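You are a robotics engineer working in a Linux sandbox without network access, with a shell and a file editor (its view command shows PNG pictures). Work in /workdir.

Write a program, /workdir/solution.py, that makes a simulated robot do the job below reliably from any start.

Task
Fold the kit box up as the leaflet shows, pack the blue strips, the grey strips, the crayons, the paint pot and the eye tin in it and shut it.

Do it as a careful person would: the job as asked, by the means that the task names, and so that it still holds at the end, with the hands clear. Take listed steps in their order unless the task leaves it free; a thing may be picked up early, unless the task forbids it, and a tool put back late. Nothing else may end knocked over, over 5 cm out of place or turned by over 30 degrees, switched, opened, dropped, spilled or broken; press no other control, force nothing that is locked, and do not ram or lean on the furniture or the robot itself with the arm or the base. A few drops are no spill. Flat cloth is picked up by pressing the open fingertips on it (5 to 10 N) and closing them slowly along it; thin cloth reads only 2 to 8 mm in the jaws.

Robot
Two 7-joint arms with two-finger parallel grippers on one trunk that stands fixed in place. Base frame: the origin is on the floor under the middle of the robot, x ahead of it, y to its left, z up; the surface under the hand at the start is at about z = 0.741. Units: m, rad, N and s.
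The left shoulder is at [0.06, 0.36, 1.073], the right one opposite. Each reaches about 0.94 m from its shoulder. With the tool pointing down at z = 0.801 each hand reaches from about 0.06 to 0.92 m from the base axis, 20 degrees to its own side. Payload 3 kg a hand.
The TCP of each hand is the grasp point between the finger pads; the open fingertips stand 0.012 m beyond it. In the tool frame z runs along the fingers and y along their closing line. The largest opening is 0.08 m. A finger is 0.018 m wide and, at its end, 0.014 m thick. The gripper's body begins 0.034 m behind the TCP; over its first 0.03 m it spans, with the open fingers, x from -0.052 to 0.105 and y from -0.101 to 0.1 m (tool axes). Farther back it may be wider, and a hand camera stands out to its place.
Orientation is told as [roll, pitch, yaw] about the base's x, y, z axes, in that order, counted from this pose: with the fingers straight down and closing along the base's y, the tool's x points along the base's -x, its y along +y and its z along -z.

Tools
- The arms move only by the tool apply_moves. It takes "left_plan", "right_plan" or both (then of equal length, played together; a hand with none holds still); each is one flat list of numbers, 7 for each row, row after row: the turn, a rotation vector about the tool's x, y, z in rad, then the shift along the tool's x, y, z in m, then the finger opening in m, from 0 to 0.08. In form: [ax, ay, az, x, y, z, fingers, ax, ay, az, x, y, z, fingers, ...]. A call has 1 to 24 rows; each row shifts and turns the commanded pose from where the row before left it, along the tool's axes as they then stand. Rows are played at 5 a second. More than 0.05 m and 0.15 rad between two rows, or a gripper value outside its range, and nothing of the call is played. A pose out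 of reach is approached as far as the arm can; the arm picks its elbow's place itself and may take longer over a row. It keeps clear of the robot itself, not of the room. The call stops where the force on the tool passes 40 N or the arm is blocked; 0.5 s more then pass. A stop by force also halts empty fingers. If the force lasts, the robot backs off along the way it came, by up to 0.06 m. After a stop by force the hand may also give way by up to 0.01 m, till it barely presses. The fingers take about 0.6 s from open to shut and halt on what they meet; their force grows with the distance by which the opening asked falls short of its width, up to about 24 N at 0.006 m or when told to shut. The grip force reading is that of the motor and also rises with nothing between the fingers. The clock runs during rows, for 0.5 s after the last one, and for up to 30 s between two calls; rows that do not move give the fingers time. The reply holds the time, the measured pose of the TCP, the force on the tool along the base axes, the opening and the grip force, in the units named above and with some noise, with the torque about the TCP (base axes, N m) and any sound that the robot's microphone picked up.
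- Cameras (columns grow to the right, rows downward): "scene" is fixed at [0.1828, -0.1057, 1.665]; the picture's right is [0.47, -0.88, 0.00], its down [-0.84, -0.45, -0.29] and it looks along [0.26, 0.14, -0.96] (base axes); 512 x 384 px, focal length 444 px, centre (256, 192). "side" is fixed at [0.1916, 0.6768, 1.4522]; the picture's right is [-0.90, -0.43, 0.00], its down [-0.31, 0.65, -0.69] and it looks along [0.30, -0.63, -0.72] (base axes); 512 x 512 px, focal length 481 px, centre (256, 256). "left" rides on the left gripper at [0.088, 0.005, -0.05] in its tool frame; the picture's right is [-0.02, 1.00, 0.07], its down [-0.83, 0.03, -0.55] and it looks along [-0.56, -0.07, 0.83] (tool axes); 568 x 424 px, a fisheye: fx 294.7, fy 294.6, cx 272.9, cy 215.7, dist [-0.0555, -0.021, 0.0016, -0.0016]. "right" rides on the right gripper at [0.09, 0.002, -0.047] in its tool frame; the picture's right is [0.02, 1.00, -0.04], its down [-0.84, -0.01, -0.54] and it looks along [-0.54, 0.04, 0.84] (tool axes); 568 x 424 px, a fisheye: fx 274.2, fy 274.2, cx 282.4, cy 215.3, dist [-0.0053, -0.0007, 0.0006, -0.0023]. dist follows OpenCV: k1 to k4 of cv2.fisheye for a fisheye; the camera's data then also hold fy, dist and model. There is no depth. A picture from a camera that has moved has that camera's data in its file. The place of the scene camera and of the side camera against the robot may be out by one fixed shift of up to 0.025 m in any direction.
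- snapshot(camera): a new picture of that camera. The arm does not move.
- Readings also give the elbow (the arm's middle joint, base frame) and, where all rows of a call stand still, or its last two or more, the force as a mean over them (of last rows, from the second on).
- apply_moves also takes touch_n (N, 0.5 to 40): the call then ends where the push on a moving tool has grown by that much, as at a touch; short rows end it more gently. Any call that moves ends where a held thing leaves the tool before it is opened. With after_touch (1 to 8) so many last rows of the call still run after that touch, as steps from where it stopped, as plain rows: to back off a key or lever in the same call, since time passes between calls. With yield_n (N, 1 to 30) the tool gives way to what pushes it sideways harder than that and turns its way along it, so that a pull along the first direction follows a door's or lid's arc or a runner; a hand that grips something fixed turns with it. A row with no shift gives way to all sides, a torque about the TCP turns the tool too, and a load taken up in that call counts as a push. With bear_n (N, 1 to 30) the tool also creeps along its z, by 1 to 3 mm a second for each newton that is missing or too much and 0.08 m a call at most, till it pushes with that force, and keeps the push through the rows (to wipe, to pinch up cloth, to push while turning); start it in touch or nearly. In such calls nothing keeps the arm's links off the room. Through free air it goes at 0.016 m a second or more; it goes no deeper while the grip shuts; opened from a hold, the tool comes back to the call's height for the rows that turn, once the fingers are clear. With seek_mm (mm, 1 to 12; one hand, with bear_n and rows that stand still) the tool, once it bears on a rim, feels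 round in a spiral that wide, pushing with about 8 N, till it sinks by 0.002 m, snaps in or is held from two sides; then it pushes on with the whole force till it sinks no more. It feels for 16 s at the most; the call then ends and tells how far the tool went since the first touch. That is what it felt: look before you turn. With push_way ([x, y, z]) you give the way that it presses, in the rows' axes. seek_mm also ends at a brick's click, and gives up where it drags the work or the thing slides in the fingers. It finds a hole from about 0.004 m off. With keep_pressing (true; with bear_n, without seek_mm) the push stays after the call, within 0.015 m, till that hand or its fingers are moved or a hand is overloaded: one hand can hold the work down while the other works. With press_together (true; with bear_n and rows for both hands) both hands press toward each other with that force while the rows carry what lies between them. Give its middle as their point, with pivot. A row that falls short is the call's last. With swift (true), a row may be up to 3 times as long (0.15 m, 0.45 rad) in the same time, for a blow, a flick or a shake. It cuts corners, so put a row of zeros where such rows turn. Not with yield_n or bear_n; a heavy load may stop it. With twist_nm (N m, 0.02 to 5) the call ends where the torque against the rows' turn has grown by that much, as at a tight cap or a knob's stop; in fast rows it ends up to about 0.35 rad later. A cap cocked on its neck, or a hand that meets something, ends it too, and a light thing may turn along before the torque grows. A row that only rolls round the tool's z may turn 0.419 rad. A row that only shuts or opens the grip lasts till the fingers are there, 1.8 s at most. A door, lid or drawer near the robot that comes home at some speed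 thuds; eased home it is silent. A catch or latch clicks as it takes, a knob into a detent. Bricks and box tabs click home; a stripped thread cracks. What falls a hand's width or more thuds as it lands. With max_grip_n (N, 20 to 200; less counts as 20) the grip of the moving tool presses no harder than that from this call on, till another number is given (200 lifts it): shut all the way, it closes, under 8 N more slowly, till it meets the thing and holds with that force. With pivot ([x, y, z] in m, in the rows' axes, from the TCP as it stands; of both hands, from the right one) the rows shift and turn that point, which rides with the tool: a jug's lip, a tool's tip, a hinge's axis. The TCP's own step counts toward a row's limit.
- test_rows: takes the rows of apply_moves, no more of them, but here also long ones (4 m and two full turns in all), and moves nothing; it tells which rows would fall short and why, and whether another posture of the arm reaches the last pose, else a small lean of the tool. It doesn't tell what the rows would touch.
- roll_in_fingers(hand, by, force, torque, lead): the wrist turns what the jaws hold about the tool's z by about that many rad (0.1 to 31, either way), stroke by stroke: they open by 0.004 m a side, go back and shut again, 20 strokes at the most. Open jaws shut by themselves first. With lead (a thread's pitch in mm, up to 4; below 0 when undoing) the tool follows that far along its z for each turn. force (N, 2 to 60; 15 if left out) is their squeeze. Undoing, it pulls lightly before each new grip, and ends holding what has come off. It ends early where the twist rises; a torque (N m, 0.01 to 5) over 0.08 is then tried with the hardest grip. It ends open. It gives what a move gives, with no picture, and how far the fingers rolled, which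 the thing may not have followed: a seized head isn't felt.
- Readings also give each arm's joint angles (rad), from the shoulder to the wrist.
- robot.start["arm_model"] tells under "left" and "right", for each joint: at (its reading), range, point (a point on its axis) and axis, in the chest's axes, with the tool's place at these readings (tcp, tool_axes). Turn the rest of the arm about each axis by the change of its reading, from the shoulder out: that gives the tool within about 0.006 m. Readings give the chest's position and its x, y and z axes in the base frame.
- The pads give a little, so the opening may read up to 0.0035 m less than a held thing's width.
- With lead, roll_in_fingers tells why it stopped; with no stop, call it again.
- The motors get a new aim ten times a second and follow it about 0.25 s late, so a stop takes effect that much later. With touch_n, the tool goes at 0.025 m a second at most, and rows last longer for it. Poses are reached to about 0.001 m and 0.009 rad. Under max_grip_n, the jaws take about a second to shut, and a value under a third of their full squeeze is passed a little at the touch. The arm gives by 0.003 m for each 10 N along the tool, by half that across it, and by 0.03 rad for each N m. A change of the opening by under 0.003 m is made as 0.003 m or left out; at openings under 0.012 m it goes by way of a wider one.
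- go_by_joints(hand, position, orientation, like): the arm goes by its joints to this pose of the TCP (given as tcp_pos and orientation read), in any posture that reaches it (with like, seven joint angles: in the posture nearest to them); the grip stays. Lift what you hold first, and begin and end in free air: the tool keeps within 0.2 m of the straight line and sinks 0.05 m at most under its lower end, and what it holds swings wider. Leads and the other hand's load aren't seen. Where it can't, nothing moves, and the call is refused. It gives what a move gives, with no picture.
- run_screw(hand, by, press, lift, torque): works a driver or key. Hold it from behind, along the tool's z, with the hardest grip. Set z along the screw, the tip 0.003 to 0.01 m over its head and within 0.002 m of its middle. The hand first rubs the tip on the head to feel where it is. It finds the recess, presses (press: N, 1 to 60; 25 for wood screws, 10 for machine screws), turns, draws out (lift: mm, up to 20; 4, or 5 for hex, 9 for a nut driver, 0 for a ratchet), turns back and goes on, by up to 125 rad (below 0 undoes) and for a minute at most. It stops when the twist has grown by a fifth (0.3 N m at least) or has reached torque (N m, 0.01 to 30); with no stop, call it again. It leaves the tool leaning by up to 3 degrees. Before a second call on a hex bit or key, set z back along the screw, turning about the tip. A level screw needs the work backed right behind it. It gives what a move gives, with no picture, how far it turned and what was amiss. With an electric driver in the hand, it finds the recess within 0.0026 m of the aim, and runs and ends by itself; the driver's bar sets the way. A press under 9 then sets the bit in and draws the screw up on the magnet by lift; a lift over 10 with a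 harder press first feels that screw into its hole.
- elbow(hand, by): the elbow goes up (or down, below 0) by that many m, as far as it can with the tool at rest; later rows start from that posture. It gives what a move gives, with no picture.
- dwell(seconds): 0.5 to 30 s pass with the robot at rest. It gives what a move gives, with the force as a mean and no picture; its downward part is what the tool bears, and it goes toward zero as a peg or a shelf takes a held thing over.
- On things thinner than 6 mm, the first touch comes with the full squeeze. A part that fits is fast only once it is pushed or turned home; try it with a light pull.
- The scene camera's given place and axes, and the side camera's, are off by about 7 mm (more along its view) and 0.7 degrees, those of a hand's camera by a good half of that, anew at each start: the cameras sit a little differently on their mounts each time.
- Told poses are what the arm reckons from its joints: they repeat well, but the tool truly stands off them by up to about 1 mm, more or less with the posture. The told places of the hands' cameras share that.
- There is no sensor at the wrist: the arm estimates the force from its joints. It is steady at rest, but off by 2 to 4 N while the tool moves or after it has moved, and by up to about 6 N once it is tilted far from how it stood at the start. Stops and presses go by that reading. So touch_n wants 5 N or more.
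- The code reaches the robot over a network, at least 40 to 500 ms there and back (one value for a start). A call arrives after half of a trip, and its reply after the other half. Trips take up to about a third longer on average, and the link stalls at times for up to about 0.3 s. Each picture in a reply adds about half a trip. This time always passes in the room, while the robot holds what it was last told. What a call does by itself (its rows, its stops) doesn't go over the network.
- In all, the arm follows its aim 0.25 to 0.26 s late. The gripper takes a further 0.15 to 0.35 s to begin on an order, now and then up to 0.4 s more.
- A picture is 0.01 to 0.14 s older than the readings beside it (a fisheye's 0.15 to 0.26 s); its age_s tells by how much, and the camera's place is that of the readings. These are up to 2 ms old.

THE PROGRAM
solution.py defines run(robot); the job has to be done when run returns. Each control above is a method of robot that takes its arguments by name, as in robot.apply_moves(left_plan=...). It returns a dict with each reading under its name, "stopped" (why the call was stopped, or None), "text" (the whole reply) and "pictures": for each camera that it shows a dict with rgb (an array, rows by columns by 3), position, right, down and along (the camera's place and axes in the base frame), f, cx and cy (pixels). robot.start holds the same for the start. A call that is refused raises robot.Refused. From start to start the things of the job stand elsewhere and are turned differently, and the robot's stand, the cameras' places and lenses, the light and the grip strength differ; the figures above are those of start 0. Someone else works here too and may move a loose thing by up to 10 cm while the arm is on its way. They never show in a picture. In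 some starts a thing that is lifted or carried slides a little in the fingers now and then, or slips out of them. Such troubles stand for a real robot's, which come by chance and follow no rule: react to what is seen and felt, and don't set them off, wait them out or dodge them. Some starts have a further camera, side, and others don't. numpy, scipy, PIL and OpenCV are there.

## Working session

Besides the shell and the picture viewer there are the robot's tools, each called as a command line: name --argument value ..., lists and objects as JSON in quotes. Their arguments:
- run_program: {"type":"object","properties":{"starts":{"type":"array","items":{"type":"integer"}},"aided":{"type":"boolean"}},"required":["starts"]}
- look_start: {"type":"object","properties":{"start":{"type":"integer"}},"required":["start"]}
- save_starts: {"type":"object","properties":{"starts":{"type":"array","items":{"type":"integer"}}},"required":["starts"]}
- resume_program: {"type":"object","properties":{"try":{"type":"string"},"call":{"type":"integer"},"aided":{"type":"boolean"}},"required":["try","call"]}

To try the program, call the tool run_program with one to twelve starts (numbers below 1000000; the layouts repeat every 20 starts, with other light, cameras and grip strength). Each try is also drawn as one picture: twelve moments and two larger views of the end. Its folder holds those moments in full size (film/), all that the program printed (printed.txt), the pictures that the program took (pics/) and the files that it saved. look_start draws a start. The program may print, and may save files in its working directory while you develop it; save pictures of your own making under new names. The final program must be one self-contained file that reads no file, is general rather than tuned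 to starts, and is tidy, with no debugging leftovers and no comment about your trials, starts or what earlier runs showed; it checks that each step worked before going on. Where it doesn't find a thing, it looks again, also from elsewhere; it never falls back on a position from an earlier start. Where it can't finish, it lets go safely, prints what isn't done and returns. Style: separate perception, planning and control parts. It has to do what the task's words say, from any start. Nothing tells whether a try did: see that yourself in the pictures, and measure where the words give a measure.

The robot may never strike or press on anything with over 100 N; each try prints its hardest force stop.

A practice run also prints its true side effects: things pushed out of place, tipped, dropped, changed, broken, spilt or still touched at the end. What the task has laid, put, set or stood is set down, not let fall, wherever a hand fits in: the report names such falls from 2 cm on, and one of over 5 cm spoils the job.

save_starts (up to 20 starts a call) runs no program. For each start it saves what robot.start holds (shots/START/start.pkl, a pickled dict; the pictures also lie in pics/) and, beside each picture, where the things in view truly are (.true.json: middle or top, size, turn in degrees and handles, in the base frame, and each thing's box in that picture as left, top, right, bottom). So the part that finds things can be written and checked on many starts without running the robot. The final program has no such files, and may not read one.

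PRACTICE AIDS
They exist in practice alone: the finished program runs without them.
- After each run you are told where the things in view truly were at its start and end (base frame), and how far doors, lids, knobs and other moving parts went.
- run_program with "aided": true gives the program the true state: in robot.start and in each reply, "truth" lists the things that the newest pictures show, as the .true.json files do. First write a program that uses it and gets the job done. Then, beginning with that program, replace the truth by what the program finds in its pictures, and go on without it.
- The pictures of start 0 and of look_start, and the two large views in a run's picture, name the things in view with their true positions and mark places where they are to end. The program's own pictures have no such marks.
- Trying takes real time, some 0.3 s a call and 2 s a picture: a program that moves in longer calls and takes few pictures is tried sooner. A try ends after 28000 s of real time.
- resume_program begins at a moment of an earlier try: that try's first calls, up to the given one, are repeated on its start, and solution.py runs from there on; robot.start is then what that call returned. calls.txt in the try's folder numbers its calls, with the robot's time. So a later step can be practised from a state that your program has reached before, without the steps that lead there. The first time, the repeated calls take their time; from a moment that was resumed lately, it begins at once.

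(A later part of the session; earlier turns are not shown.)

run_program --starts '[200,201,202,203,204,205,206,207,208,209]' --aided false

```text
start 200: the program ran to its end; ended at 1400 s after 644 calls; force stops 0; side effects: none; picture: runs/079_start200/film.png
truly, at the start (base frame, m): kit box middle [0.48, 0.16, 0.742], turned 0.0 degrees; blue strips middle [0.534, -0.163, 0.757], turned 83.0 degrees; kit box inside top [0.48, 0.162, 0.744], turned 0.0 degrees; grey strips middle [0.601, -0.14, 0.757], turned 68.0 degrees; crayons middle [0.418, -0.084, 0.757], turned 76.0 degrees; paint pot middle [0.501, -0.069, 0.766], turned 143.0 degrees; eye tin middle [0.451, -0.168, 0.759], turned 137.0 degrees; box leaflet middle [0.786, 0.21, 0.873], turned -90.0 degrees; packing board middle [0.502, -0.128, 0.745], turned -106.0 degrees; kit box right side middle [0.585, 0.16, 0.742], turned to 0.0 degrees (shut 90.0, open 0.0); kit box right back ear middle [0.586, 0.26, 0.742], turned to 0.0 degrees (shut 90.0, open 0.0); kit box right front ear middle [0.585, 0.058, 0.742], turned to -0.0 degrees (shut 90.0, open 0.0); kit box right lid wing middle [0.576, 0.358, 0.742], turned to 0.0 degrees (shut 90.0, open 0.0); kit box back wall middle [0.481, 0.261, 0.742], turned to -0.0 degrees (shut 90.0, open 0.0); kit box front wall middle [0.48, 0.06, 0.742], turned to -0.0 degrees (shut 90.0, open 0.0); kit box lid middle [0.481, 0.356, 0.742], turned to 0.0 degrees (shut 90.0, open 0.0)
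truly, at the end (base frame, m): kit box middle [0.455, 0.206, 0.742], turned 0.0 degrees; blue strips middle [0.403, 0.206, 0.753], turned 90.0 degrees; kit box inside top [0.455, 0.207, 0.744], turned 0.0 degrees; grey strips middle [0.455, 0.207, 0.753], turned 90.0 degrees; crayons middle [0.429, 0.185, 0.77], turned -179.0 degrees; paint pot middle [0.5, 0.226, 0.762], turned -147.0 degrees; eye tin middle [0.428, 0.236, 0.772], turned 117.0 degrees; kit box wall top middle [0.455, 0.132, 0.789], turned to 89.2 degrees (shut 90.0, open 0.0); kit box front wall middle [0.455, 0.129, 0.766], turned to 89.4 degrees (shut 90.0, open 0.0); kit box lid flap middle [0.455, 0.14, 0.774], turned to 87.9 degrees (shut 90.0, open 0.0); kit box inner wall middle [0.455, 0.136, 0.766], turned to 89.9 degrees (shut 90.0, open 0.0); kit box back wall middle [0.454, 0.283, 0.766], turned to 87.2 degrees (shut 90.0, open 0.0); kit box left front ear middle [0.403, 0.132, 0.766], turned to 89.6 degrees (shut 90.0, open 0.0); kit box right front ear middle [0.508, 0.133, 0.766], turned to 89.6 degrees (shut 90.0, open 0.0); kit box right back ear middle [0.51, 0.279, 0.766], turned to 89.4 degrees (shut 90.0, open 0.0); kit box left back ear middle [0.399, 0.279, 0.766], turned to 89.4 degrees (shut 90.0, open 0.0)
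truly, parts that move: kit box right side turns from 90 (shut) to 0 (open) degrees: 0 at the start, 0 to 145.8 on the way, 89.2 at the end; kit box right back ear turns from 90 (shut) to 0 (open) degrees: 0 at the start, -27.3 to 163.9 on the way, 89.4 at the end; kit box right front ear turns from 90 (shut) to 0 (open) degrees: -0 at the start, -12.9 to 162.8 on the way, 89.6 at the end; kit box right lid wing turns from 90 (shut) to 0 (open) degrees: 0 at the start, 0 to 159.5 on the way, 92 at the end; kit box back wall turns from 90 (shut) to 0 (open) degrees: -0 at the start, -1.4 to 90.6 on the way, 87.2 at the end; kit box front wall turns from 90 (shut) to 0 (open) degrees: -0 at the start, -0 to 90.6 on the way, 89.4 at the end; kit box lid turns from 90 (shut) to 0 (open) degrees: 0 at the start, -3.2 to 91.4 on the way, 91.4 at the end; kit box inner wall turns from 90 (shut) to 0 (open) degrees: 0 at the start, 0 to 106.9 on the way, 89.9 at the end
fold the ears in: the box has moved
The box is folded, packed and shut.

start 201: the program ran to its end; ended at 1439 s after 690 calls; force stops 0; side effects: none; picture: runs/079_start201/film.png
truly, at the start (base frame, m): kit box middle [0.488, 0.204, 0.744], turned 28.0 degrees; blue strips middle [0.619, -0.088, 0.76], turned 101.0 degrees; kit box inside top [0.487, 0.205, 0.745], turned 28.0 degrees; grey strips middle [0.532, -0.077, 0.76], turned -82.0 degrees; crayons middle [0.417, -0.106, 0.759], turned 118.0 degrees; paint pot middle [0.477, -0.077, 0.766], turned 59.0 degrees; eye tin middle [0.485, -0.158, 0.761], turned -66.0 degrees; kit box right side middle [0.58, 0.253, 0.744], turned to 0.0 degrees (shut 90.0, open 0.0); box leaflet middle [0.774, 0.265, 0.875], turned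 -78.0 degrees; kit box right front ear middle [0.628, 0.163, 0.744], turned to -0.0 degrees (shut 90.0, open 0.0); kit box right back ear middle [0.533, 0.341, 0.744], turned to 0.0 degrees (shut 90.0, open 0.0); kit box front wall middle [0.535, 0.115, 0.744], turned to -0.0 degrees (shut 90.0, open 0.0); kit box back wall middle [0.44, 0.292, 0.744], turned to -0.0 degrees (shut 90.0, open 0.0); kit box wall top middle [0.548, 0.092, 0.744], turned to -0.0 degrees (shut 90.0, open 0.0); kit box inner wall middle [0.56, 0.068, 0.744], turned to 0.0 degrees (shut 90.0, open 0.0); kit box right lid wing middle [0.477, 0.423, 0.744], turned to 0.0 degrees (shut 90.0, open 0.0)
truly, at the end (base frame, m): kit box middle [0.453, 0.213, 0.744], turned 8.0 degrees; blue strips middle [0.404, 0.207, 0.755], turned 99.0 degrees; kit box inside top [0.453, 0.215, 0.745], turned 8.0 degrees; grey strips middle [0.459, 0.218, 0.755], turned -82.0 degrees; crayons middle [0.435, 0.191, 0.774], turned -171.0 degrees; paint pot middle [0.496, 0.24, 0.761], turned 138.0 degrees; eye tin middle [0.427, 0.241, 0.776], turned -78.0 degrees; kit box wall top middle [0.464, 0.14, 0.791], turned to 88.9 degrees (shut 90.0, open 0.0); kit box front wall middle [0.464, 0.137, 0.767], turned to 89.4 degrees (shut 90.0, open 0.0); kit box lid flap middle [0.463, 0.148, 0.775], turned to 87.9 degrees (shut 90.0, open 0.0); kit box inner wall middle [0.463, 0.144, 0.768], turned to 90.2 degrees (shut 90.0, open 0.0); kit box back wall middle [0.442, 0.29, 0.767], turned to 87.2 degrees (shut 90.0, open 0.0); kit box right front ear middle [0.516, 0.148, 0.768], turned to 89.6 degrees (shut 90.0, open 0.0); kit box left front ear middle [0.412, 0.133, 0.768], turned to 89.6 degrees (shut 90.0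, open 0.0); kit box right back ear middle [0.498, 0.294, 0.767], turned to 89.4 degrees (shut 90.0, open 0.0); kit box left back ear middle [0.388, 0.278, 0.767], turned to 89.4 degrees (shut 90.0, open 0.0)
truly, parts that move: kit box right side turns from 90 (shut) to 0 (open) degrees: 0 at the start, 0 to 145.5 on the way, 89.2 at the end; kit box right front ear turns from 90 (shut) to 0 (open) degrees: -0 at the start, -12.5 to 164.4 on the way, 89.6 at the end; kit box right back ear turns from 90 (shut) to 0 (open) degrees: 0 at the start, -26.6 to 162.3 on the way, 89.4 at the end; kit box front wall turns from 90 (shut) to 0 (open) degrees: -0 at the start, -0 to 90.6 on the way, 89.4 at the end; kit box back wall turns from 90 (shut) to 0 (open) degrees: -0 at the start, -0.2 to 90.6 on the way, 87.2 at the end; kit box wall top turns from 90 (shut) to 0 (open) degrees: -0 at the start, -0 to 97.7 on the way, 88.9 at the end; kit box inner wall turns from 90 (shut) to 0 (open) degrees: 0 at the start, 0 to 106.5 on the way, 90.2 at the end; kit box right lid wing turns from 90 (shut) to 0 (open) degrees: 0 at the start, 0 to 159.3 on the way, 91.5 at the end
lock the front wall: the tabs have not clicked home
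The box is folded, packed and shut.

start 202: the program ran to its end; ended at 1387 s after 639 calls; force stops 0; side effects: none; picture: runs/079_start202/film.png
truly, at the start (base frame, m): kit box middle [0.527, 0.152, 0.751], turned -10.0 degrees; blue strips middle [0.553, -0.154, 0.767], turned 101.0 degrees; kit box inside top [0.527, 0.154, 0.753], turned -10.0 degrees; grey strips middle [0.485, -0.168, 0.767], turned 86.0 degrees; crayons middle [0.363, -0.182, 0.766], turned -89.0 degrees; paint pot middle [0.432, -0.142, 0.775], turned 117.0 degrees; eye tin middle [0.421, -0.23, 0.769], turned -18.0 degrees; box leaflet middle [0.766, 0.12, 0.882], turned -99.0 degrees; packing board middle [0.455, -0.174, 0.753], turned -85.0 degrees; kit box right side middle [0.631, 0.135, 0.751], turned to 0.0 degrees (shut 90.0, open 0.0); kit box right back ear middle [0.647, 0.233, 0.751], turned to 0.0 degrees (shut 90.0, open 0.0); kit box right front ear middle [0.613, 0.034, 0.751], turned to -0.0 degrees (shut 90.0, open 0.0); kit box back wall middle [0.544, 0.251, 0.751], turned to -0.0 degrees (shut 90.0, open 0.0); kit box front wall middle [0.51, 0.053, 0.751], turned to -0.0 degrees (shut 90.0, open 0.0); kit box wall top middle [0.506, 0.027, 0.751], turned to -0.0 degrees (shut 90.0, open 0.0); kit box inner wall middle [0.501, 0.001, 0.751], turned to 0.0 degrees (shut 90.0, open 0.0)
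truly, at the end (base frame, m): kit box middle [0.439, 0.156, 0.751], turned 0.0 degrees; blue strips middle [0.387, 0.158, 0.762], turned 90.0 degrees; kit box inside top [0.439, 0.158, 0.753], turned 0.0 degrees; grey strips middle [0.438, 0.157, 0.762], turned 90.0 degrees; crayons middle [0.417, 0.137, 0.781], turned 0.0 degrees; paint pot middle [0.485, 0.175, 0.77], turned -174.0 degrees; eye tin middle [0.412, 0.184, 0.783], turned -38.0 degrees; kit box wall top middle [0.438, 0.083, 0.798], turned to 88.4 degrees (shut 90.0, open 0.0); kit box front wall middle [0.438, 0.079, 0.775], turned to 89.4 degrees (shut 90.0, open 0.0); kit box lid flap middle [0.438, 0.091, 0.782], turned to 87.8 degrees (shut 90.0, open 0.0); kit box inner wall middle [0.438, 0.087, 0.775], turned to 90.8 degrees (shut 90.0, open 0.0); kit box back wall middle [0.439, 0.234, 0.775], turned to 87.2 degrees (shut 90.0, open 0.0); kit box right front ear middle [0.491, 0.083, 0.775], turned to 89.6 degrees (shut 90.0, open 0.0); kit box left front ear middle [0.386, 0.083, 0.775], turned to 89.6 degrees (shut 90.0, open 0.0); kit box right back ear middle [0.494, 0.23, 0.775], turned to 89.4 degrees (shut 90.0, open 0.0); kit box left back ear middle [0.384, 0.23, 0.775], turned to 89.4 degrees (shut 90.0, open 0.0)
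truly, parts that move: kit box right side turns from 90 (shut) to 0 (open) degrees: 0 at the start, 0 to 145.2 on the way, 89.2 at the end; kit box right back ear turns from 90 (shut) to 0 (open) degrees: 0 at the start, -25.6 to 163 on the way, 89.4 at the end; kit box right front ear turns from 90 (shut) to 0 (open) degrees: -0 at the start, -11.9 to 162 on the way, 89.6 at the end; kit box back wall turns from 90 (shut) to 0 (open) degrees: -0 at the start, -0.3 to 90.6 on the way, 87.2 at the end; kit box front wall turns from 90 (shut) to 0 (open) degrees: -0 at the start, -0 to 90.6 on the way, 89.4 at the end; kit box wall top turns from 90 (shut) to 0 (open) degrees: -0 at the start, -0 to 97.7 on the way, 88.4 at the end; kit box inner wall turns from 90 (shut) to 0 (open) degrees: 0 at the start, 0 to 107 on the way, 90.8 at the end; kit box right lid wing turns from 90 (shut) to 0 (open) degrees: 0 at the start, 0 to 161.9 on the way, 93.2 at the end
The box is folded, packed and shut.

start 203: the program ran to its end; ended at 1434 s after 654 calls; force stops 1, the hardest at 40 N; side effects: none; picture: runs/079_start203/film.png
truly, at the start (base frame, m): kit box middle [0.448, 0.242, 0.751], turned 37.0 degrees; blue strips middle [0.544, -0.056, 0.766], turned 117.0 degrees; kit box inside top [0.447, 0.243, 0.752], turned 37.0 degrees; grey strips middle [0.585, -0.016, 0.766], turned 112.0 degrees; crayons middle [0.421, -0.088, 0.766], turned 119.0 degrees; paint pot middle [0.469, -0.025, 0.774], turned 151.0 degrees; eye tin middle [0.508, -0.127, 0.769], turned 130.0 degrees; kit box right side middle [0.533, 0.304, 0.751], turned to -0.0 degrees (shut 90.0, open 0.0); kit box right back ear middle [0.473, 0.384, 0.751], turned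 to 0.0 degrees (shut 90.0, open 0.0); box leaflet middle [0.765, 0.255, 0.882], turned -92.0 degrees; kit box right front ear middle [0.593, 0.222, 0.751], turned to -0.0 degrees (shut 90.0, open 0.0); kit box right lid wing middle [0.406, 0.457, 0.751], turned to 0.0 degrees (shut 90.0, open 0.0); kit box back wall middle [0.388, 0.322, 0.751], turned to -0.0 degrees (shut 90.0, open 0.0); packing board middle [0.514, -0.073, 0.753], turned -69.0 degrees; kit box front wall middle [0.508, 0.161, 0.751], turned to -0.0 degrees (shut 90.0, open 0.0); kit box lid middle [0.332, 0.398, 0.751], turned to -0.0 degrees (shut 90.0, open 0.0)
truly, at the end (base frame, m): kit box middle [0.455, 0.23, 0.751], turned 12.0 degrees; blue strips middle [0.406, 0.222, 0.762], turned 101.0 degrees; kit box inside top [0.455, 0.232, 0.752], turned 12.0 degrees; grey strips middle [0.458, 0.231, 0.762], turned 101.0 degrees; crayons middle [0.435, 0.205, 0.78], turned -168.0 degrees; paint pot middle [0.496, 0.258, 0.77], turned -126.0 degrees; eye tin middle [0.426, 0.254, 0.783], turned 122.0 degrees; kit box wall top middle [0.47, 0.158, 0.798], turned to 89.1 degrees (shut 90.0, open 0.0); kit box front wall middle [0.471, 0.155, 0.774], turned to 89.4 degrees (shut 90.0, open 0.0); kit box lid flap middle [0.468, 0.166, 0.781], turned to 87.5 degrees (shut 90.0, open 0.0); kit box inner wall middle [0.469, 0.162, 0.775], turned to 90.0 degrees (shut 90.0, open 0.0); kit box back wall middle [0.439, 0.306, 0.774], turned to 87.3 degrees (shut 90.0, open 0.0); kit box right front ear middle [0.521, 0.169, 0.775], turned to 89.6 degrees (shut 90.0, open 0.0); kit box left front ear middle [0.418, 0.148, 0.775], turned to 89.6 degrees (shut 90.0, open 0.0); kit box left back ear middle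 [0.386, 0.291, 0.775], turned to 89.4 degrees (shut 90.0, open 0.0); kit box right back ear middle [0.494, 0.313, 0.775], turned to 89.4 degrees (shut 90.0, open 0.0)
truly, parts that move: kit box right side turns from 90 (shut) to 0 (open) degrees: -0 at the start, -0 to 144.8 on the way, 89.2 at the end; kit box right back ear turns from 90 (shut) to 0 (open) degrees: 0 at the start, -24.5 to 165.8 on the way, 89.4 at the end; kit box right front ear turns from 90 (shut) to 0 (open) degrees: -0 at the start, -11.3 to 162.9 on the way, 89.6 at the end; kit box right lid wing turns from 90 (shut) to 0 (open) degrees: 0 at the start, 0 to 160.6 on the way, 92.3 at the end; kit box back wall turns from 90 (shut) to 0 (open) degrees: -0 at the start, -1.1 to 90.6 on the way, 87.3 at the end; kit box front wall turns from 90 (shut) to 0 (open) degrees: -0 at the start, -0 to 90.6 on the way, 89.4 at the end; kit box lid turns from 90 (shut) to 0 (open) degrees: -0 at the start, -2.6 to 92 on the way, 92 at the end; kit box left side turns from 90 (shut) to 0 (open) degrees: 0 at the start, 0 to 144.3 on the way, 89.2 at the end
The box is folded, packed and shut.

start 204: the program ran to its end; ended at 1298 s after 634 calls; force stops 0; side effects: none; picture: runs/079_start204/film.png
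truly, at the start (base frame, m): kit box middle [0.528, 0.122, 0.742], turned -19.0 degrees; blue strips middle [0.536, -0.227, 0.759], turned 56.0 degrees; kit box inside top [0.528, 0.123, 0.744], turned -19.0 degrees; grey strips middle [0.585, -0.242, 0.759], turned -128.0 degrees; crayons middle [0.394, -0.184, 0.758], turned 67.0 degrees; paint pot middle [0.456, -0.173, 0.767], turned -32.0 degrees; eye tin middle [0.445, -0.259, 0.76], turned -79.0 degrees; kit box right back ear middle [0.659, 0.183, 0.742], turned to 0.0 degrees (shut 90.0, open 0.0); kit box back wall middle [0.56, 0.217, 0.742], turned to -0.0 degrees (shut 90.0, open 0.0); kit box right lid wing middle [0.681, 0.279, 0.742], turned to 0.0 degrees (shut 90.0, open 0.0); box leaflet middle [0.816, 0.095, 0.874], turned -95.0 degrees; kit box lid middle [0.59, 0.307, 0.742], turned to 0.0 degrees (shut 90.0, open 0.0); kit box right side middle [0.628, 0.088, 0.742], turned to 0.0 degrees (shut 90.0, open 0.0); kit box left back ear middle [0.46, 0.25, 0.742], turned to 0.0 degrees (shut 90.0, open 0.0); packing board middle [0.489, -0.218, 0.745], turned -110.0 degrees; kit box left lid wing middle [0.501, 0.34, 0.742], turned to 0.0 degrees (shut 90.0, open 0.0)
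truly, at the end (base frame, m): kit box middle [0.499, 0.142, 0.742], turned 0.0 degrees; blue strips middle [0.449, 0.143, 0.754], turned 91.0 degrees; kit box inside top [0.499, 0.144, 0.744], turned 0.0 degrees; grey strips middle [0.504, 0.145, 0.754], turned -89.0 degrees; crayons middle [0.477, 0.123, 0.772], turned -179.0 degrees; paint pot middle [0.543, 0.162, 0.761], turned 38.0 degrees; eye tin middle [0.475, 0.172, 0.774], turned -98.0 degrees; kit box wall top middle [0.499, 0.068, 0.79], turned to 89.8 degrees (shut 90.0, open 0.0); kit box front wall middle [0.499, 0.065, 0.766], turned to 89.4 degrees (shut 90.0, open 0.0); kit box lid flap middle [0.499, 0.077, 0.773], turned to 87.6 degrees (shut 90.0, open 0.0); kit box inner wall middle [0.499, 0.072, 0.766], turned to 89.3 degrees (shut 90.0, open 0.0); kit box back wall middle [0.498, 0.22, 0.766], turned to 87.2 degrees (shut 90.0, open 0.0); kit box right front ear middle [0.552, 0.069, 0.766], turned to 89.6 degrees (shut 90.0, open 0.0); kit box left front ear middle [0.447, 0.068, 0.766], turned to 89.6 degrees (shut 90.0, open 0.0); kit box right back ear middle [0.554, 0.216, 0.766], turned to 89.4 degrees (shut 90.0, open 0.0); kit box left back ear middle [0.443, 0.215, 0.766], turned to 89.4 degrees (shut 90.0, open 0.0)
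truly, parts that move: kit box right back ear turns from 90 (shut) to 0 (open) degrees: 0 at the start, -25.2 to 162.9 on the way, 89.4 at the end; kit box back wall turns from 90 (shut) to 0 (open) degrees: -0 at the start, -0.7 to 90.6 on the way, 87.2 at the end; kit box right lid wing turns from 90 (shut) to 0 (open) degrees: 0 at the start, 0 to 162.2 on the way, 92.7 at the end; kit box lid turns from 90 (shut) to 0 (open) degrees: 0 at the start, -0.7 to 91.8 on the way, 91.8 at the end; kit box right side turns from 90 (shut) to 0 (open) degrees: 0 at the start, 0 to 145.1 on the way, 89.3 at the end; kit box left back ear turns from 90 (shut) to 0 (open) degrees: 0 at the start, -11.1 to 161.9 on the way, 89.4 at the end; kit box left lid wing turns from 90 (shut) to 0 (open) degrees: 0 at the start, 0 to 160.4 on the way, 91.7 at the end; kit box lid flap turns from 90 (shut) to 0 (open) degrees: 0 at the start, 0 to 122.4 on the way, 87.6 at the end
The box is folded, packed and shut.

start 205: the program ran to its end; ended at 1412 s after 636 calls; force stops 1, the hardest at 40 N; side effects: none; picture: runs/079_start205/film.png
truly, at the start (base frame, m): kit box middle [0.512, 0.174, 0.733], turned 20.0 degrees; blue strips middle [0.595, -0.072, 0.748], turned 117.0 degrees; kit box inside top [0.511, 0.176, 0.734], turned 20.0 degrees; grey strips middle [0.551, -0.121, 0.748], turned -69.0 degrees; crayons middle [0.416, -0.165, 0.749], turned 114.0 degrees; paint pot middle [0.453, -0.098, 0.757], turned 35.0 degrees; eye tin middle [0.495, -0.164, 0.75], turned 164.0 degrees; kit box back wall middle [0.477, 0.268, 0.733], turned to -0.0 degrees (shut 90.0, open 0.0); kit box right back ear middle [0.575, 0.304, 0.733], turned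 to 0.0 degrees (shut 90.0, open 0.0); kit box right side middle [0.61, 0.211, 0.733], turned to 0.0 degrees (shut 90.0, open 0.0); packing board middle [0.505, -0.122, 0.735], turned -73.0 degrees; kit box lid middle [0.444, 0.358, 0.733], turned to 0.0 degrees (shut 90.0, open 0.0); kit box left back ear middle [0.378, 0.231, 0.733], turned to 0.0 degrees (shut 90.0, open 0.0); kit box right lid wing middle [0.531, 0.393, 0.733], turned to 0.0 degrees (shut 90.0, open 0.0); kit box left side middle [0.413, 0.138, 0.733], turned to 0.0 degrees (shut 90.0, open 0.0); box leaflet middle [0.795, 0.208, 0.864], turned -101.0 degrees
truly, at the end (base frame, m): kit box middle [0.453, 0.211, 0.733], turned 2.0 degrees; blue strips middle [0.401, 0.211, 0.743], turned 92.0 degrees; kit box inside top [0.453, 0.213, 0.734], turned 2.0 degrees; grey strips middle [0.457, 0.213, 0.743], turned -88.0 degrees; crayons middle [0.427, 0.19, 0.761], turned -178.0 degrees; paint pot middle [0.499, 0.232, 0.752], turned 107.0 degrees; eye tin middle [0.429, 0.241, 0.762], turned 146.0 degrees; kit box wall top middle [0.455, 0.138, 0.78], turned to 88.7 degrees (shut 90.0, open 0.0); kit box front wall middle [0.455, 0.135, 0.757], turned to 89.4 degrees (shut 90.0, open 0.0); kit box lid flap middle [0.455, 0.146, 0.763], turned to 87.7 degrees (shut 90.0, open 0.0); kit box inner wall middle [0.455, 0.142, 0.757], turned to 90.4 degrees (shut 90.0, open 0.0); kit box back wall middle [0.45, 0.289, 0.757], turned to 87.2 degrees (shut 90.0, open 0.0); kit box right front ear middle [0.508, 0.14, 0.757], turned to 89.6 degrees (shut 90.0, open 0.0); kit box left front ear middle [0.403, 0.136, 0.757], turned to 89.6 degrees (shut 90.0, open 0.0); kit box right back ear middle [0.506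, 0.287, 0.757], turned to 89.4 degrees (shut 90.0, open 0.0); kit box left back ear middle [0.395, 0.283, 0.757], turned to 89.4 degrees (shut 90.0, open 0.0)
truly, parts that move: kit box back wall turns from 90 (shut) to 0 (open) degrees: -0 at the start, -0.8 to 90.6 on the way, 87.2 at the end; kit box right back ear turns from 90 (shut) to 0 (open) degrees: 0 at the start, -26.2 to 163.2 on the way, 89.4 at the end; kit box right side turns from 90 (shut) to 0 (open) degrees: 0 at the start, 0 to 145.4 on the way, 89.2 at the end; kit box lid turns from 90 (shut) to 0 (open) degrees: 0 at the start, -2.2 to 91.7 on the way, 91.7 at the end; kit box left back ear turns from 90 (shut) to 0 (open) degrees: 0 at the start, -11.1 to 162.5 on the way, 89.4 at the end; kit box right lid wing turns from 90 (shut) to 0 (open) degrees: 0 at the start, 0 to 159.8 on the way, 92.2 at the end; kit box left side turns from 90 (shut) to 0 (open) degrees: 0 at the start, 0 to 144.7 on the way, 89.2 at the end; kit box left lid wing turns from 90 (shut) to 0 (open) degrees: 0 at the start, 0 to 160.8 on the way, 92.5 at the end
The box is folded, packed and shut.

start 206: the program ran to its end; ended at 1299 s after 620 calls; force stops 0; side effects: none; picture: runs/079_start206/film.png
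truly, at the start (base frame, m): kit box middle [0.492, 0.129, 0.733], turned -15.0 degrees; blue strips middle [0.542, -0.157, 0.748], turned 90.0 degrees; kit box inside top [0.493, 0.131, 0.734], turned -15.0 degrees; grey strips middle [0.491, -0.186, 0.748], turned -83.0 degrees; crayons middle [0.352, -0.188, 0.748], turned 92.0 degrees; paint pot middle [0.404, -0.16, 0.755], turned 153.0 degrees; eye tin middle [0.432, -0.223, 0.75], turned 38.0 degrees; kit box right side middle [0.594, 0.102, 0.733], turned to 0.0 degrees (shut 90.0, open 0.0); packing board middle [0.445, -0.19, 0.735], turned -91.0 degrees; kit box back wall middle [0.518, 0.226, 0.733], turned to -0.0 degrees (shut 90.0, open 0.0); kit box front wall middle [0.467, 0.032, 0.733], turned to -0.0 degrees (shut 90.0, open 0.0); kit box right back ear middle [0.62, 0.199, 0.733], turned to 0.0 degrees (shut 90.0, open 0.0); kit box left side middle [0.391, 0.156, 0.733], turned to 0.0 degrees (shut 90.0, open 0.0); kit box wall top middle [0.46, 0.006, 0.733], turned to -0.0 degrees (shut 90.0, open 0.0); kit box right front ear middle [0.568, 0.003, 0.733], turned to -0.0 degrees (shut 90.0, open 0.0); box leaflet middle [0.766, 0.141, 0.864], turned -96.0 degrees
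truly, at the end (base frame, m): kit box middle [0.439, 0.146, 0.733], turned 0.0 degrees; blue strips middle [0.388, 0.146, 0.744], turned 90.0 degrees; kit box inside top [0.439, 0.148, 0.734], turned 0.0 degrees; grey strips middle [0.438, 0.146, 0.744], turned -90.0 degrees; crayons middle [0.414, 0.125, 0.761], turned -179.0 degrees; paint pot middle [0.487, 0.166, 0.75], turned -136.0 degrees; eye tin middle [0.413, 0.174, 0.764], turned 19.0 degrees; kit box wall top middle [0.44, 0.073, 0.78], turned to 89.0 degrees (shut 90.0, open 0.0); kit box front wall middle [0.44, 0.07, 0.757], turned to 89.4 degrees (shut 90.0, open 0.0); kit box lid flap middle [0.44, 0.081, 0.765], turned to 88.1 degrees (shut 90.0, open 0.0); kit box inner wall middle [0.44, 0.077, 0.757], turned to 90.1 degrees (shut 90.0, open 0.0); kit box back wall middle [0.439, 0.224, 0.757], turned to 87.2 degrees (shut 90.0, open 0.0); kit box right front ear middle [0.492, 0.073, 0.757], turned to 89.6 degrees (shut 90.0, open 0.0); kit box left front ear middle [0.387, 0.073, 0.757], turned to 89.6 degrees (shut 90.0, open 0.0); kit box right back ear middle [0.495, 0.22, 0.757], turned to 89.4 degrees (shut 90.0, open 0.0); kit box left back ear middle [0.384, 0.22, 0.757], turned to 89.4 degrees (shut 90.0, open 0.0)
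truly, parts that move: kit box right side turns from 90 (shut) to 0 (open) degrees: 0 at the start, 0 to 145.1 on the way, 89.2 at the end; kit box back wall turns from 90 (shut) to 0 (open) degrees: -0 at the start, -1.4 to 90.6 on the way, 87.2 at the end; kit box front wall turns from 90 (shut) to 0 (open) degrees: -0 at the start, -0 to 90.6 on the way, 89.4 at the end; kit box right back ear turns from 90 (shut) to 0 (open) degrees: 0 at the start, -25.2 to 165.1 on the way, 89.4 at the end; kit box left side turns from 90 (shut) to 0 (open) degrees: 0 at the start, 0 to 145.8 on the way, 89.2 at the end; kit box wall top turns from 90 (shut) to 0 (open) degrees: -0 at the start, -0 to 97.8 on the way, 89 at the end; kit box right front ear turns from 90 (shut) to 0 (open) degrees: -0 at the start, -11.7 to 162.3 on the way, 89.6 at the end; kit box lid turns from 90 (shut) to 0 (open) degrees: 0 at the start, -3.1 to 91.1 on the way, 91.1 at the end
The box is folded, packed and shut.

start 207: the program ran to its end; ended at 1313 s after 654 calls; force stops 1, the hardest at 40 N; side effects: none; picture: runs/079_start207/film.png
truly, at the start (base frame, m): kit box middle [0.462, 0.212, 0.747], turned -4.0 degrees; blue strips middle [0.59, -0.084, 0.763], turned -85.0 degrees; kit box inside top [0.462, 0.214, 0.749], turned -4.0 degrees; grey strips middle [0.533, -0.088, 0.763], turned 85.0 degrees; crayons middle [0.408, -0.098, 0.763], turned 88.0 degrees; paint pot middle [0.462, -0.067, 0.771], turned 87.0 degrees; eye tin middle [0.47, -0.125, 0.765], turned 0.0 degrees; kit box right side middle [0.567, 0.204, 0.747], turned to 0.0 degrees (shut 90.0, open 0.0); kit box front wall middle [0.455, 0.112, 0.747], turned to -0.0 degrees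 (shut 90.0, open 0.0); packing board middle [0.508, -0.097, 0.75], turned -89.0 degrees; kit box wall top middle [0.453, 0.085, 0.747], turned to -0.0 degrees (shut 90.0, open 0.0); kit box back wall middle [0.469, 0.312, 0.747], turned to -0.0 degrees (shut 90.0, open 0.0); kit box right front ear middle [0.559, 0.102, 0.747], turned to -0.0 degrees (shut 90.0, open 0.0); kit box left side middle [0.357, 0.22, 0.747], turned to 0.0 degrees (shut 90.0, open 0.0); kit box right back ear middle [0.574, 0.304, 0.747], turned to 0.0 degrees (shut 90.0, open 0.0); kit box inner wall middle [0.451, 0.059, 0.747], turned to 0.0 degrees (shut 90.0, open 0.0)
truly, at the end (base frame, m): kit box middle [0.452, 0.212, 0.747], turned -1.0 degrees; blue strips middle [0.402, 0.216, 0.759], turned -91.0 degrees; kit box inside top [0.452, 0.214, 0.749], turned -1.0 degrees; grey strips middle [0.458, 0.212, 0.759], turned 89.0 degrees; crayons middle [0.427, 0.191, 0.778], turned 180.0 degrees; paint pot middle [0.499, 0.23, 0.766], turned 157.0 degrees; eye tin middle [0.43, 0.241, 0.78], turned -21.0 degrees; kit box wall top middle [0.451, 0.139, 0.795], turned to 89.7 degrees (shut 90.0, open 0.0); kit box front wall middle [0.451, 0.135, 0.771], turned to 89.4 degrees (shut 90.0, open 0.0); kit box lid flap middle [0.451, 0.147, 0.778], turned to 87.7 degrees (shut 90.0, open 0.0); kit box inner wall middle [0.451, 0.142, 0.771], turned to 89.5 degrees (shut 90.0, open 0.0); kit box back wall middle [0.453, 0.29, 0.771], turned to 87.2 degrees (shut 90.0, open 0.0); kit box right front ear middle [0.504, 0.138, 0.771], turned to 89.6 degrees (shut 90.0, open 0.0); kit box left front ear middle [0.399, 0.139, 0.771], turned to 89.6 degrees (shut 90.0, open 0.0); kit box right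 back ear middle [0.508, 0.285, 0.771], turned to 89.4 degrees (shut 90.0, open 0.0); kit box left back ear middle [0.398, 0.286, 0.771], turned to 89.4 degrees (shut 90.0, open 0.0)
truly, parts that move: kit box right side turns from 90 (shut) to 0 (open) degrees: 0 at the start, 0 to 146 on the way, 89.2 at the end; kit box front wall turns from 90 (shut) to 0 (open) degrees: -0 at the start, -0 to 90.6 on the way, 89.4 at the end; kit box wall top turns from 90 (shut) to 0 (open) degrees: -0 at the start, -0 to 97.7 on the way, 89.7 at the end; kit box back wall turns from 90 (shut) to 0 (open) degrees: -0 at the start, -0.5 to 90.6 on the way, 87.2 at the end; kit box right front ear turns from 90 (shut) to 0 (open) degrees: -0 at the start, -13.2 to 166.4 on the way, 89.6 at the end; kit box left side turns from 90 (shut) to 0 (open) degrees: 0 at the start, 0 to 143.8 on the way, 89.3 at the end; kit box right back ear turns from 90 (shut) to 0 (open) degrees: 0 at the start, -27.8 to 162.8 on the way, 89.4 at the end; kit box inner wall turns from 90 (shut) to 0 (open) degrees: 0 at the start, 0 to 106.3 on the way, 89.5 at the end
fold the sides up: stopped in row 4 (left hand): the force on the tool passed its limit at 40 N (the readings are from after the stop); the commanded pose is now the measured one
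The box is folded, packed and shut.

start 208: the program ran to its end; ended at 1441 s after 594 calls; force stops 0; side effects: none; picture: runs/079_start208/film.png
truly, at the start (base frame, m): kit box middle [0.477, 0.191, 0.742], turned 21.0 degrees; blue strips middle [0.613, -0.076, 0.757], turned 99.0 degrees; kit box inside top [0.476, 0.192, 0.744], turned 21.0 degrees; grey strips middle [0.556, -0.108, 0.757], turned 95.0 degrees; crayons middle [0.431, -0.088, 0.757], turned 98.0 degrees; paint pot middle [0.478, -0.015, 0.766], turned -66.0 degrees; eye tin middle [0.502, -0.148, 0.76], turned 137.0 degrees; kit box right side middle [0.575, 0.229, 0.742], turned to 0.0 degrees (shut 90.0, open 0.0); kit box right back ear middle [0.538, 0.322, 0.742], turned to 0.0 degrees (shut 90.0, open 0.0); kit box back wall middle [0.44, 0.284, 0.742], turned to -0.0 degrees (shut 90.0, open 0.0); box leaflet middle [0.79, 0.209, 0.873], turned -98.0 degrees; packing board middle [0.519, -0.085, 0.745], turned -82.0 degrees; kit box right front ear middle [0.612, 0.134, 0.742], turned to -0.0 degrees (shut 90.0, open 0.0); kit box front wall middle [0.514, 0.097, 0.742], turned to -0.0 degrees (shut 90.0, open 0.0); kit box right lid wing middle [0.493, 0.41, 0.742], turned to 0.0 degrees (shut 90.0, open 0.0); kit box wall top middle [0.523, 0.072, 0.742], turned to -0.0 degrees (shut 90.0, open 0.0)
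truly, at the end (base frame, m): kit box middle [0.455, 0.222, 0.742], turned 6.0 degrees; blue strips middle [0.405, 0.219, 0.752], turned 96.0 degrees; kit box inside top [0.455, 0.223, 0.744], turned 6.0 degrees; grey strips middle [0.556, -0.108, 0.757], turned 95.0 degrees; crayons middle [0.432, -0.088, 0.757], turned 98.0 degrees; paint pot middle [0.479, -0.015, 0.766], turned -65.0 degrees; eye tin middle [0.503, -0.148, 0.76], turned 137.0 degrees; kit box wall top middle [0.463, 0.148, 0.789], turned to 88.8 degrees (shut 90.0, open 0.0); kit box lid flap middle [0.434, 0.429, 0.891], turned to 65.5 degrees (shut 90.0, open 0.0); kit box inner wall middle [0.462, 0.152, 0.766], turned to 90.4 degrees (shut 90.0, open 0.0); kit box front wall middle [0.463, 0.145, 0.766], turned to 89.4 degrees (shut 90.0, open 0.0); kit box left side middle [0.374, 0.213, 0.766], turned to 89.2 degrees (shut 90.0, open 0.0); kit box right side middle [0.537, 0.23, 0.766], turned to 89.2 degrees (shut 90.0, open 0.0); kit box left front ear middle [0.41, 0.143, 0.766], turned to 89.6 degrees (shut 90.0, open 0.0); kit box right front ear middle [0.515, 0.154, 0.766], turned to 89.6 degrees (shut 90.0, open 0.0); kit box right back ear middle [0.503, 0.3, 0.766], turned to 89.9 degrees (shut 90.0, open 0.0)
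truly, parts that move: kit box right side turns from 90 (shut) to 0 (open) degrees: 0 at the start, 0 to 145.7 on the way, 89.2 at the end; kit box right back ear turns from 90 (shut) to 0 (open) degrees: 0 at the start, -26.8 to 163.8 on the way, 89.9 at the end; kit box back wall turns from 90 (shut) to 0 (open) degrees: -0 at the start, -0.4 to 90.5 on the way, 43.3 at the end; kit box right front ear turns from 90 (shut) to 0 (open) degrees: -0 at the start, -12.6 to 162.1 on the way, 89.6 at the end; kit box front wall turns from 90 (shut) to 0 (open) degrees: -0 at the start, -0 to 90.6 on the way, 89.4 at the end; kit box right lid wing turns from 90 (shut) to 0 (open) degrees: 0 at the start, 0 to 160.7 on the way, 92.7 at the end; kit box wall top turns from 90 (shut) to 0 (open) degrees: -0 at the start, -0 to 97.7 on the way, 88.8 at the end; kit box left side turns from 90 (shut) to 0 (open) degrees: 0 at the start, 0 to 144.4 on the way, 89.2 at the end
pack the grey strips: something is in the hand's way
pack the grey strips: something is in the hand's way
pack the grey strips: something is in the hand's way
pack the grey strips: something is in the hand's way
pack the grey strips: something is in the hand's way
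Not done: pack the grey strips; pack the crayons; pack the paint pot; pack the eye tin; shut the lid

start 209: the program ran to its end; ended at 1365 s after 625 calls; force stops 0; side effects: none; picture: runs/079_start209/film.png
truly, at the start (base frame, m): kit box middle [0.469, 0.206, 0.736], turned 2.0 degrees; blue strips middle [0.585, -0.092, 0.753], turned -117.0 degrees; kit box inside top [0.469, 0.208, 0.738], turned 2.0 degrees; grey strips middle [0.522, -0.122, 0.753], turned 80.0 degrees; crayons middle [0.401, -0.08, 0.752], turned 76.0 degrees; paint pot middle [0.485, -0.036, 0.761], turned 158.0 degrees; eye tin middle [0.454, -0.134, 0.755], turned -14.0 degrees; kit box back wall middle [0.465, 0.306, 0.736], turned to -0.0 degrees (shut 90.0, open 0.0); kit box right back ear middle [0.57, 0.31, 0.736], turned to 0.0 degrees (shut 90.0, open 0.0); kit box right side middle [0.574, 0.21, 0.736], turned to 0.0 degrees (shut 90.0, open 0.0); kit box left back ear middle [0.36, 0.302, 0.736], turned to 0.0 degrees (shut 90.0, open 0.0); kit box left side middle [0.364, 0.202, 0.736], turned to 0.0 degrees (shut 90.0, open 0.0); kit box lid middle [0.461, 0.401, 0.736], turned to 0.0 degrees (shut 90.0, open 0.0); kit box front wall middle [0.473, 0.106, 0.736], turned to -0.0 degrees (shut 90.0, open 0.0); kit box right lid wing middle [0.556, 0.408, 0.736], turned to 0.0 degrees (shut 90.0, open 0.0); kit box left lid wing middle [0.366, 0.401, 0.736], turned to 0.0 degrees (shut 90.0, open 0.0)
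truly, at the end (base frame, m): kit box middle [0.452, 0.226, 0.736], turned -4.0 degrees; blue strips middle [0.402, 0.232, 0.747], turned -94.0 degrees; kit box inside top [0.452, 0.228, 0.738], turned -4.0 degrees; grey strips middle [0.454, 0.227, 0.747], turned 86.0 degrees; crayons middle [0.426, 0.207, 0.766], turned 176.0 degrees; paint pot middle [0.502, 0.242, 0.755], turned -136.0 degrees; eye tin middle [0.429, 0.257, 0.768], turned -38.0 degrees; kit box wall top middle [0.447, 0.153, 0.784], turned to 89.5 degrees (shut 90.0, open 0.0); kit box front wall middle [0.447, 0.15, 0.76], turned to 89.4 degrees (shut 90.0, open 0.0); kit box lid flap middle [0.447, 0.161, 0.766], turned to 87.4 degrees (shut 90.0, open 0.0); kit box inner wall middle [0.447, 0.157, 0.76], turned to 89.7 degrees (shut 90.0, open 0.0); kit box back wall middle [0.458, 0.304, 0.76], turned to 87.3 degrees (shut 90.0, open 0.0); kit box left front ear middle [0.394, 0.157, 0.76], turned to 89.6 degrees (shut 90.0, open 0.0); kit box right front ear middle [0.499, 0.149, 0.76], turned to 89.6 degrees (shut 90.0, open 0.0); kit box left back ear middle [0.402, 0.303, 0.76], turned to 89.4 degrees (shut 90.0, open 0.0); kit box right back ear middle [0.513, 0.295, 0.76], turned to 89.4 degrees (shut 90.0, open 0.0)
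truly, parts that move: kit box back wall turns from 90 (shut) to 0 (open) degrees: -0 at the start, -0.9 to 90.6 on the way, 87.3 at the end; kit box right back ear turns from 90 (shut) to 0 (open) degrees: 0 at the start, -27.8 to 162 on the way, 89.4 at the end; kit box right side turns from 90 (shut) to 0 (open) degrees: 0 at the start, 0 to 146 on the way, 89.3 at the end; kit box left back ear turns from 90 (shut) to 0 (open) degrees: 0 at the start, -12.5 to 166.5 on the way, 89.4 at the end; kit box left side turns from 90 (shut) to 0 (open) degrees: 0 at the start, 0 to 145.6 on the way, 89.2 at the end; kit box lid turns from 90 (shut) to 0 (open) degrees: 0 at the start, -2.3 to 92.1 on the way, 92.1 at the end; kit box front wall turns from 90 (shut) to 0 (open) degrees: -0 at the start, -0 to 90.6 on the way, 89.4 at the end; kit box right lid wing turns from 90 (shut) to 0 (open) degrees: 0 at the start, 0 to 161.1 on the way, 92.5 at the end
The box is folded, packed and shut.
```

```bash
cd /workdir && ls runs/079_start208 && ls runs/079_start208/pics | tail -30 && tail -42 runs/079_start208/calls.txt | cut -c1-260
```

```text
calls.txt
film
film.png
pics
printed.txt
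solution.py
596_right.json
596_right.png
599_right.json
599_right.png
602_right.json
602_right.png
605_right.json
605_right.png
615_right.json
615_right.png
618_right.json
618_right.png
621_right.json
621_right.png
624_right.json
624_right.png
627_right.json
627_right.png
630_right.json
630_right.png
633_right.json
633_right.png
637_right.json
637_right.png
640_right.json
640_right.png
643_right.json
643_right.png
652_right.json
652_right.png
553 1318.8 s apply_moves
554 1320.2 s apply_moves
555 1321.3 s go_by_joints
556 1324.5 s go_by_joints
557 1325.7 s dwell
558 1325.9 s snapshot
559 1328.4 s go_by_joints
560 1329.6 s dwell
561 1329.7 s snapshot
562 1331.3 s go_by_joints
563 1332.5 s dwell
564 1332.7 s snapshot
565 1346.8 s go_by_joints
566 1348.0 s dwell
567 1348.2 s snapshot
568 1349.7 s go_by_joints
569 1350.9 s dwell
570 1351.0 s snapshot
571 1364.4 s go_by_joints
572 1365.6 s dwell
573 1365.8 s snapshot
574 1367.5 s go_by_joints
575 1368.7 s dwell
576 1368.9 s snapshot
577 1399.4 s go_by_joints
578 1400.6 s dwell
579 1400.8 s snapshot
580 1402.5 s go_by_joints
581 1403.7 s dwell
582 1403.9 s snapshot
583 1425.0 s apply_moves
584 1426.2 s dwell
585 1426.4 s snapshot
586 1428.0 s apply_moves
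587 1430.3 s apply_moves
588 1431.5 s apply_moves
589 1433.8 s apply_moves
590 1435.3 s apply_moves
591 1436.3 s go_by_joints
592 1439.6 s go_by_joints
593 1440.8 s dwell
594 1441.0 s snapshot
```

View /workdir/runs/079_start208/film.png

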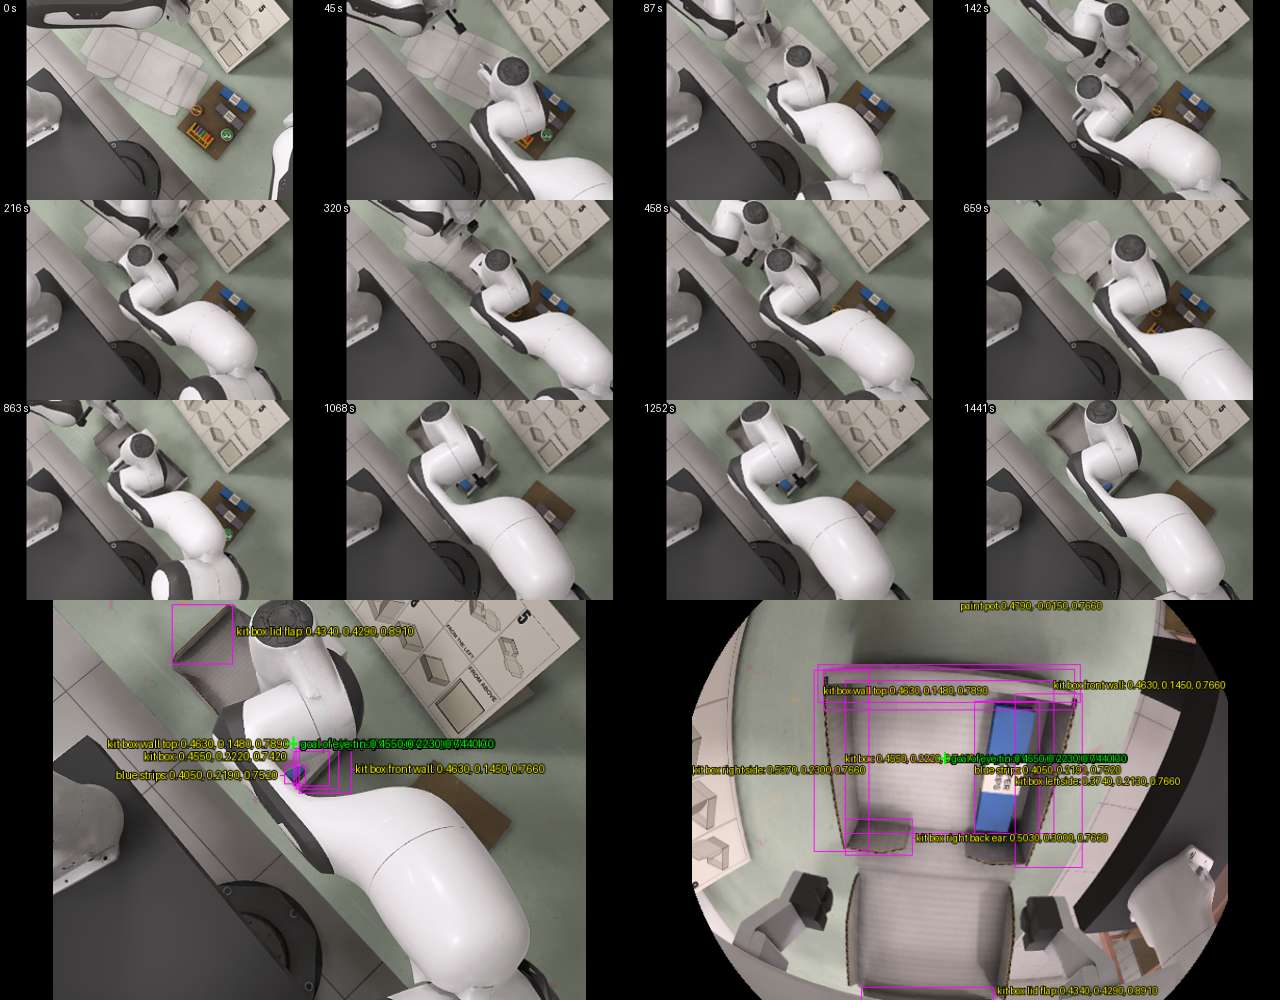

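```bash
cd /workdir && cat mk && ls dev src
```

```text
#!/usr/bin/env python3
"""mk [until=NAME] [RUN STEP] | mk final"""
import sys,glob,base64,zlib,pickle
a=sys.argv[1:]; src=''.join(open(f).read() for f in sorted(glob.glob('/workdir/src/[0-9]_*.py')))
if a!=['final']:
    until=[x[6:] for x in a if x.startswith('until=')]; a=[x for x in a if '=' not in x]; state=None
    if a:
        d=sorted(glob.glob('/workdir/runs/'+a[0]+'*'))[-1]; b=open(f'{d}/state{int(a[1]):02d}.pkl','rb').read()
        st=pickle.loads(b); state=base64.b64encode(zlib.compress(b)).decode(); print('resume',d.split('/')[-1],'call',st['n'],st['name'])
    src+=open('/workdir/dev/hooks.py').read()+f'STATE = {state!r}\nUNTIL = {(until or [None])[0]!r}\n'
    for x in sys.argv[1:]:
        if x.startswith('with='): src+=open('/workdir/dev/'+x[5:]+'.py').read()
compile(src,'s','exec'); open('/workdir/solution.py','w').write(src)
import symtable,builtins,re
def walk(t):
    yield t
    for c in t.get_children(): yield from walk(c)
top=symtable.symtable(src,'s','exec'); defined={s.get_name() for s in top.get_symbols() if s.is_assigned() or s.is_imported() or s.is_namespace()}|set(dir(builtins))
used={s.get_name() for t in walk(top) for s in t.get_symbols() if s.is_global() and s.is_referenced()}
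if used-defined: print('UNDEFINED',used-defined)
if a==['final']: print('unused',defined-used-set(dir(builtins))-{'run'},[m for m in re.findall(r'    def (\w+)',src) if len(re.findall(r'\b'+m+r'\b',src))<2], 'long',[i+1 for i,l in enumerate(src.split('\n')) if len(l)>120])
dev:
a.png
all_left.png
all_right.png
all_scene.png
all_side.png
arm.py
b.png
c.png
cam.py
e1.py
e2.py
e3.py
e4.py
e5.py
e6.py
ear.py
ev.py
force2.py
hooks.py
items.py
jl.py
lay.py
lib.py
lib2.py
mock.py
old_job.py
prog.py
refront.py
roll.py
show.py
sub.py
t1.py
t2.py
tb.py

src:
1_models.py
2_perception.py
3_things.py
4_planning.py
5_moves.py
6_control.py
7_job.py
```

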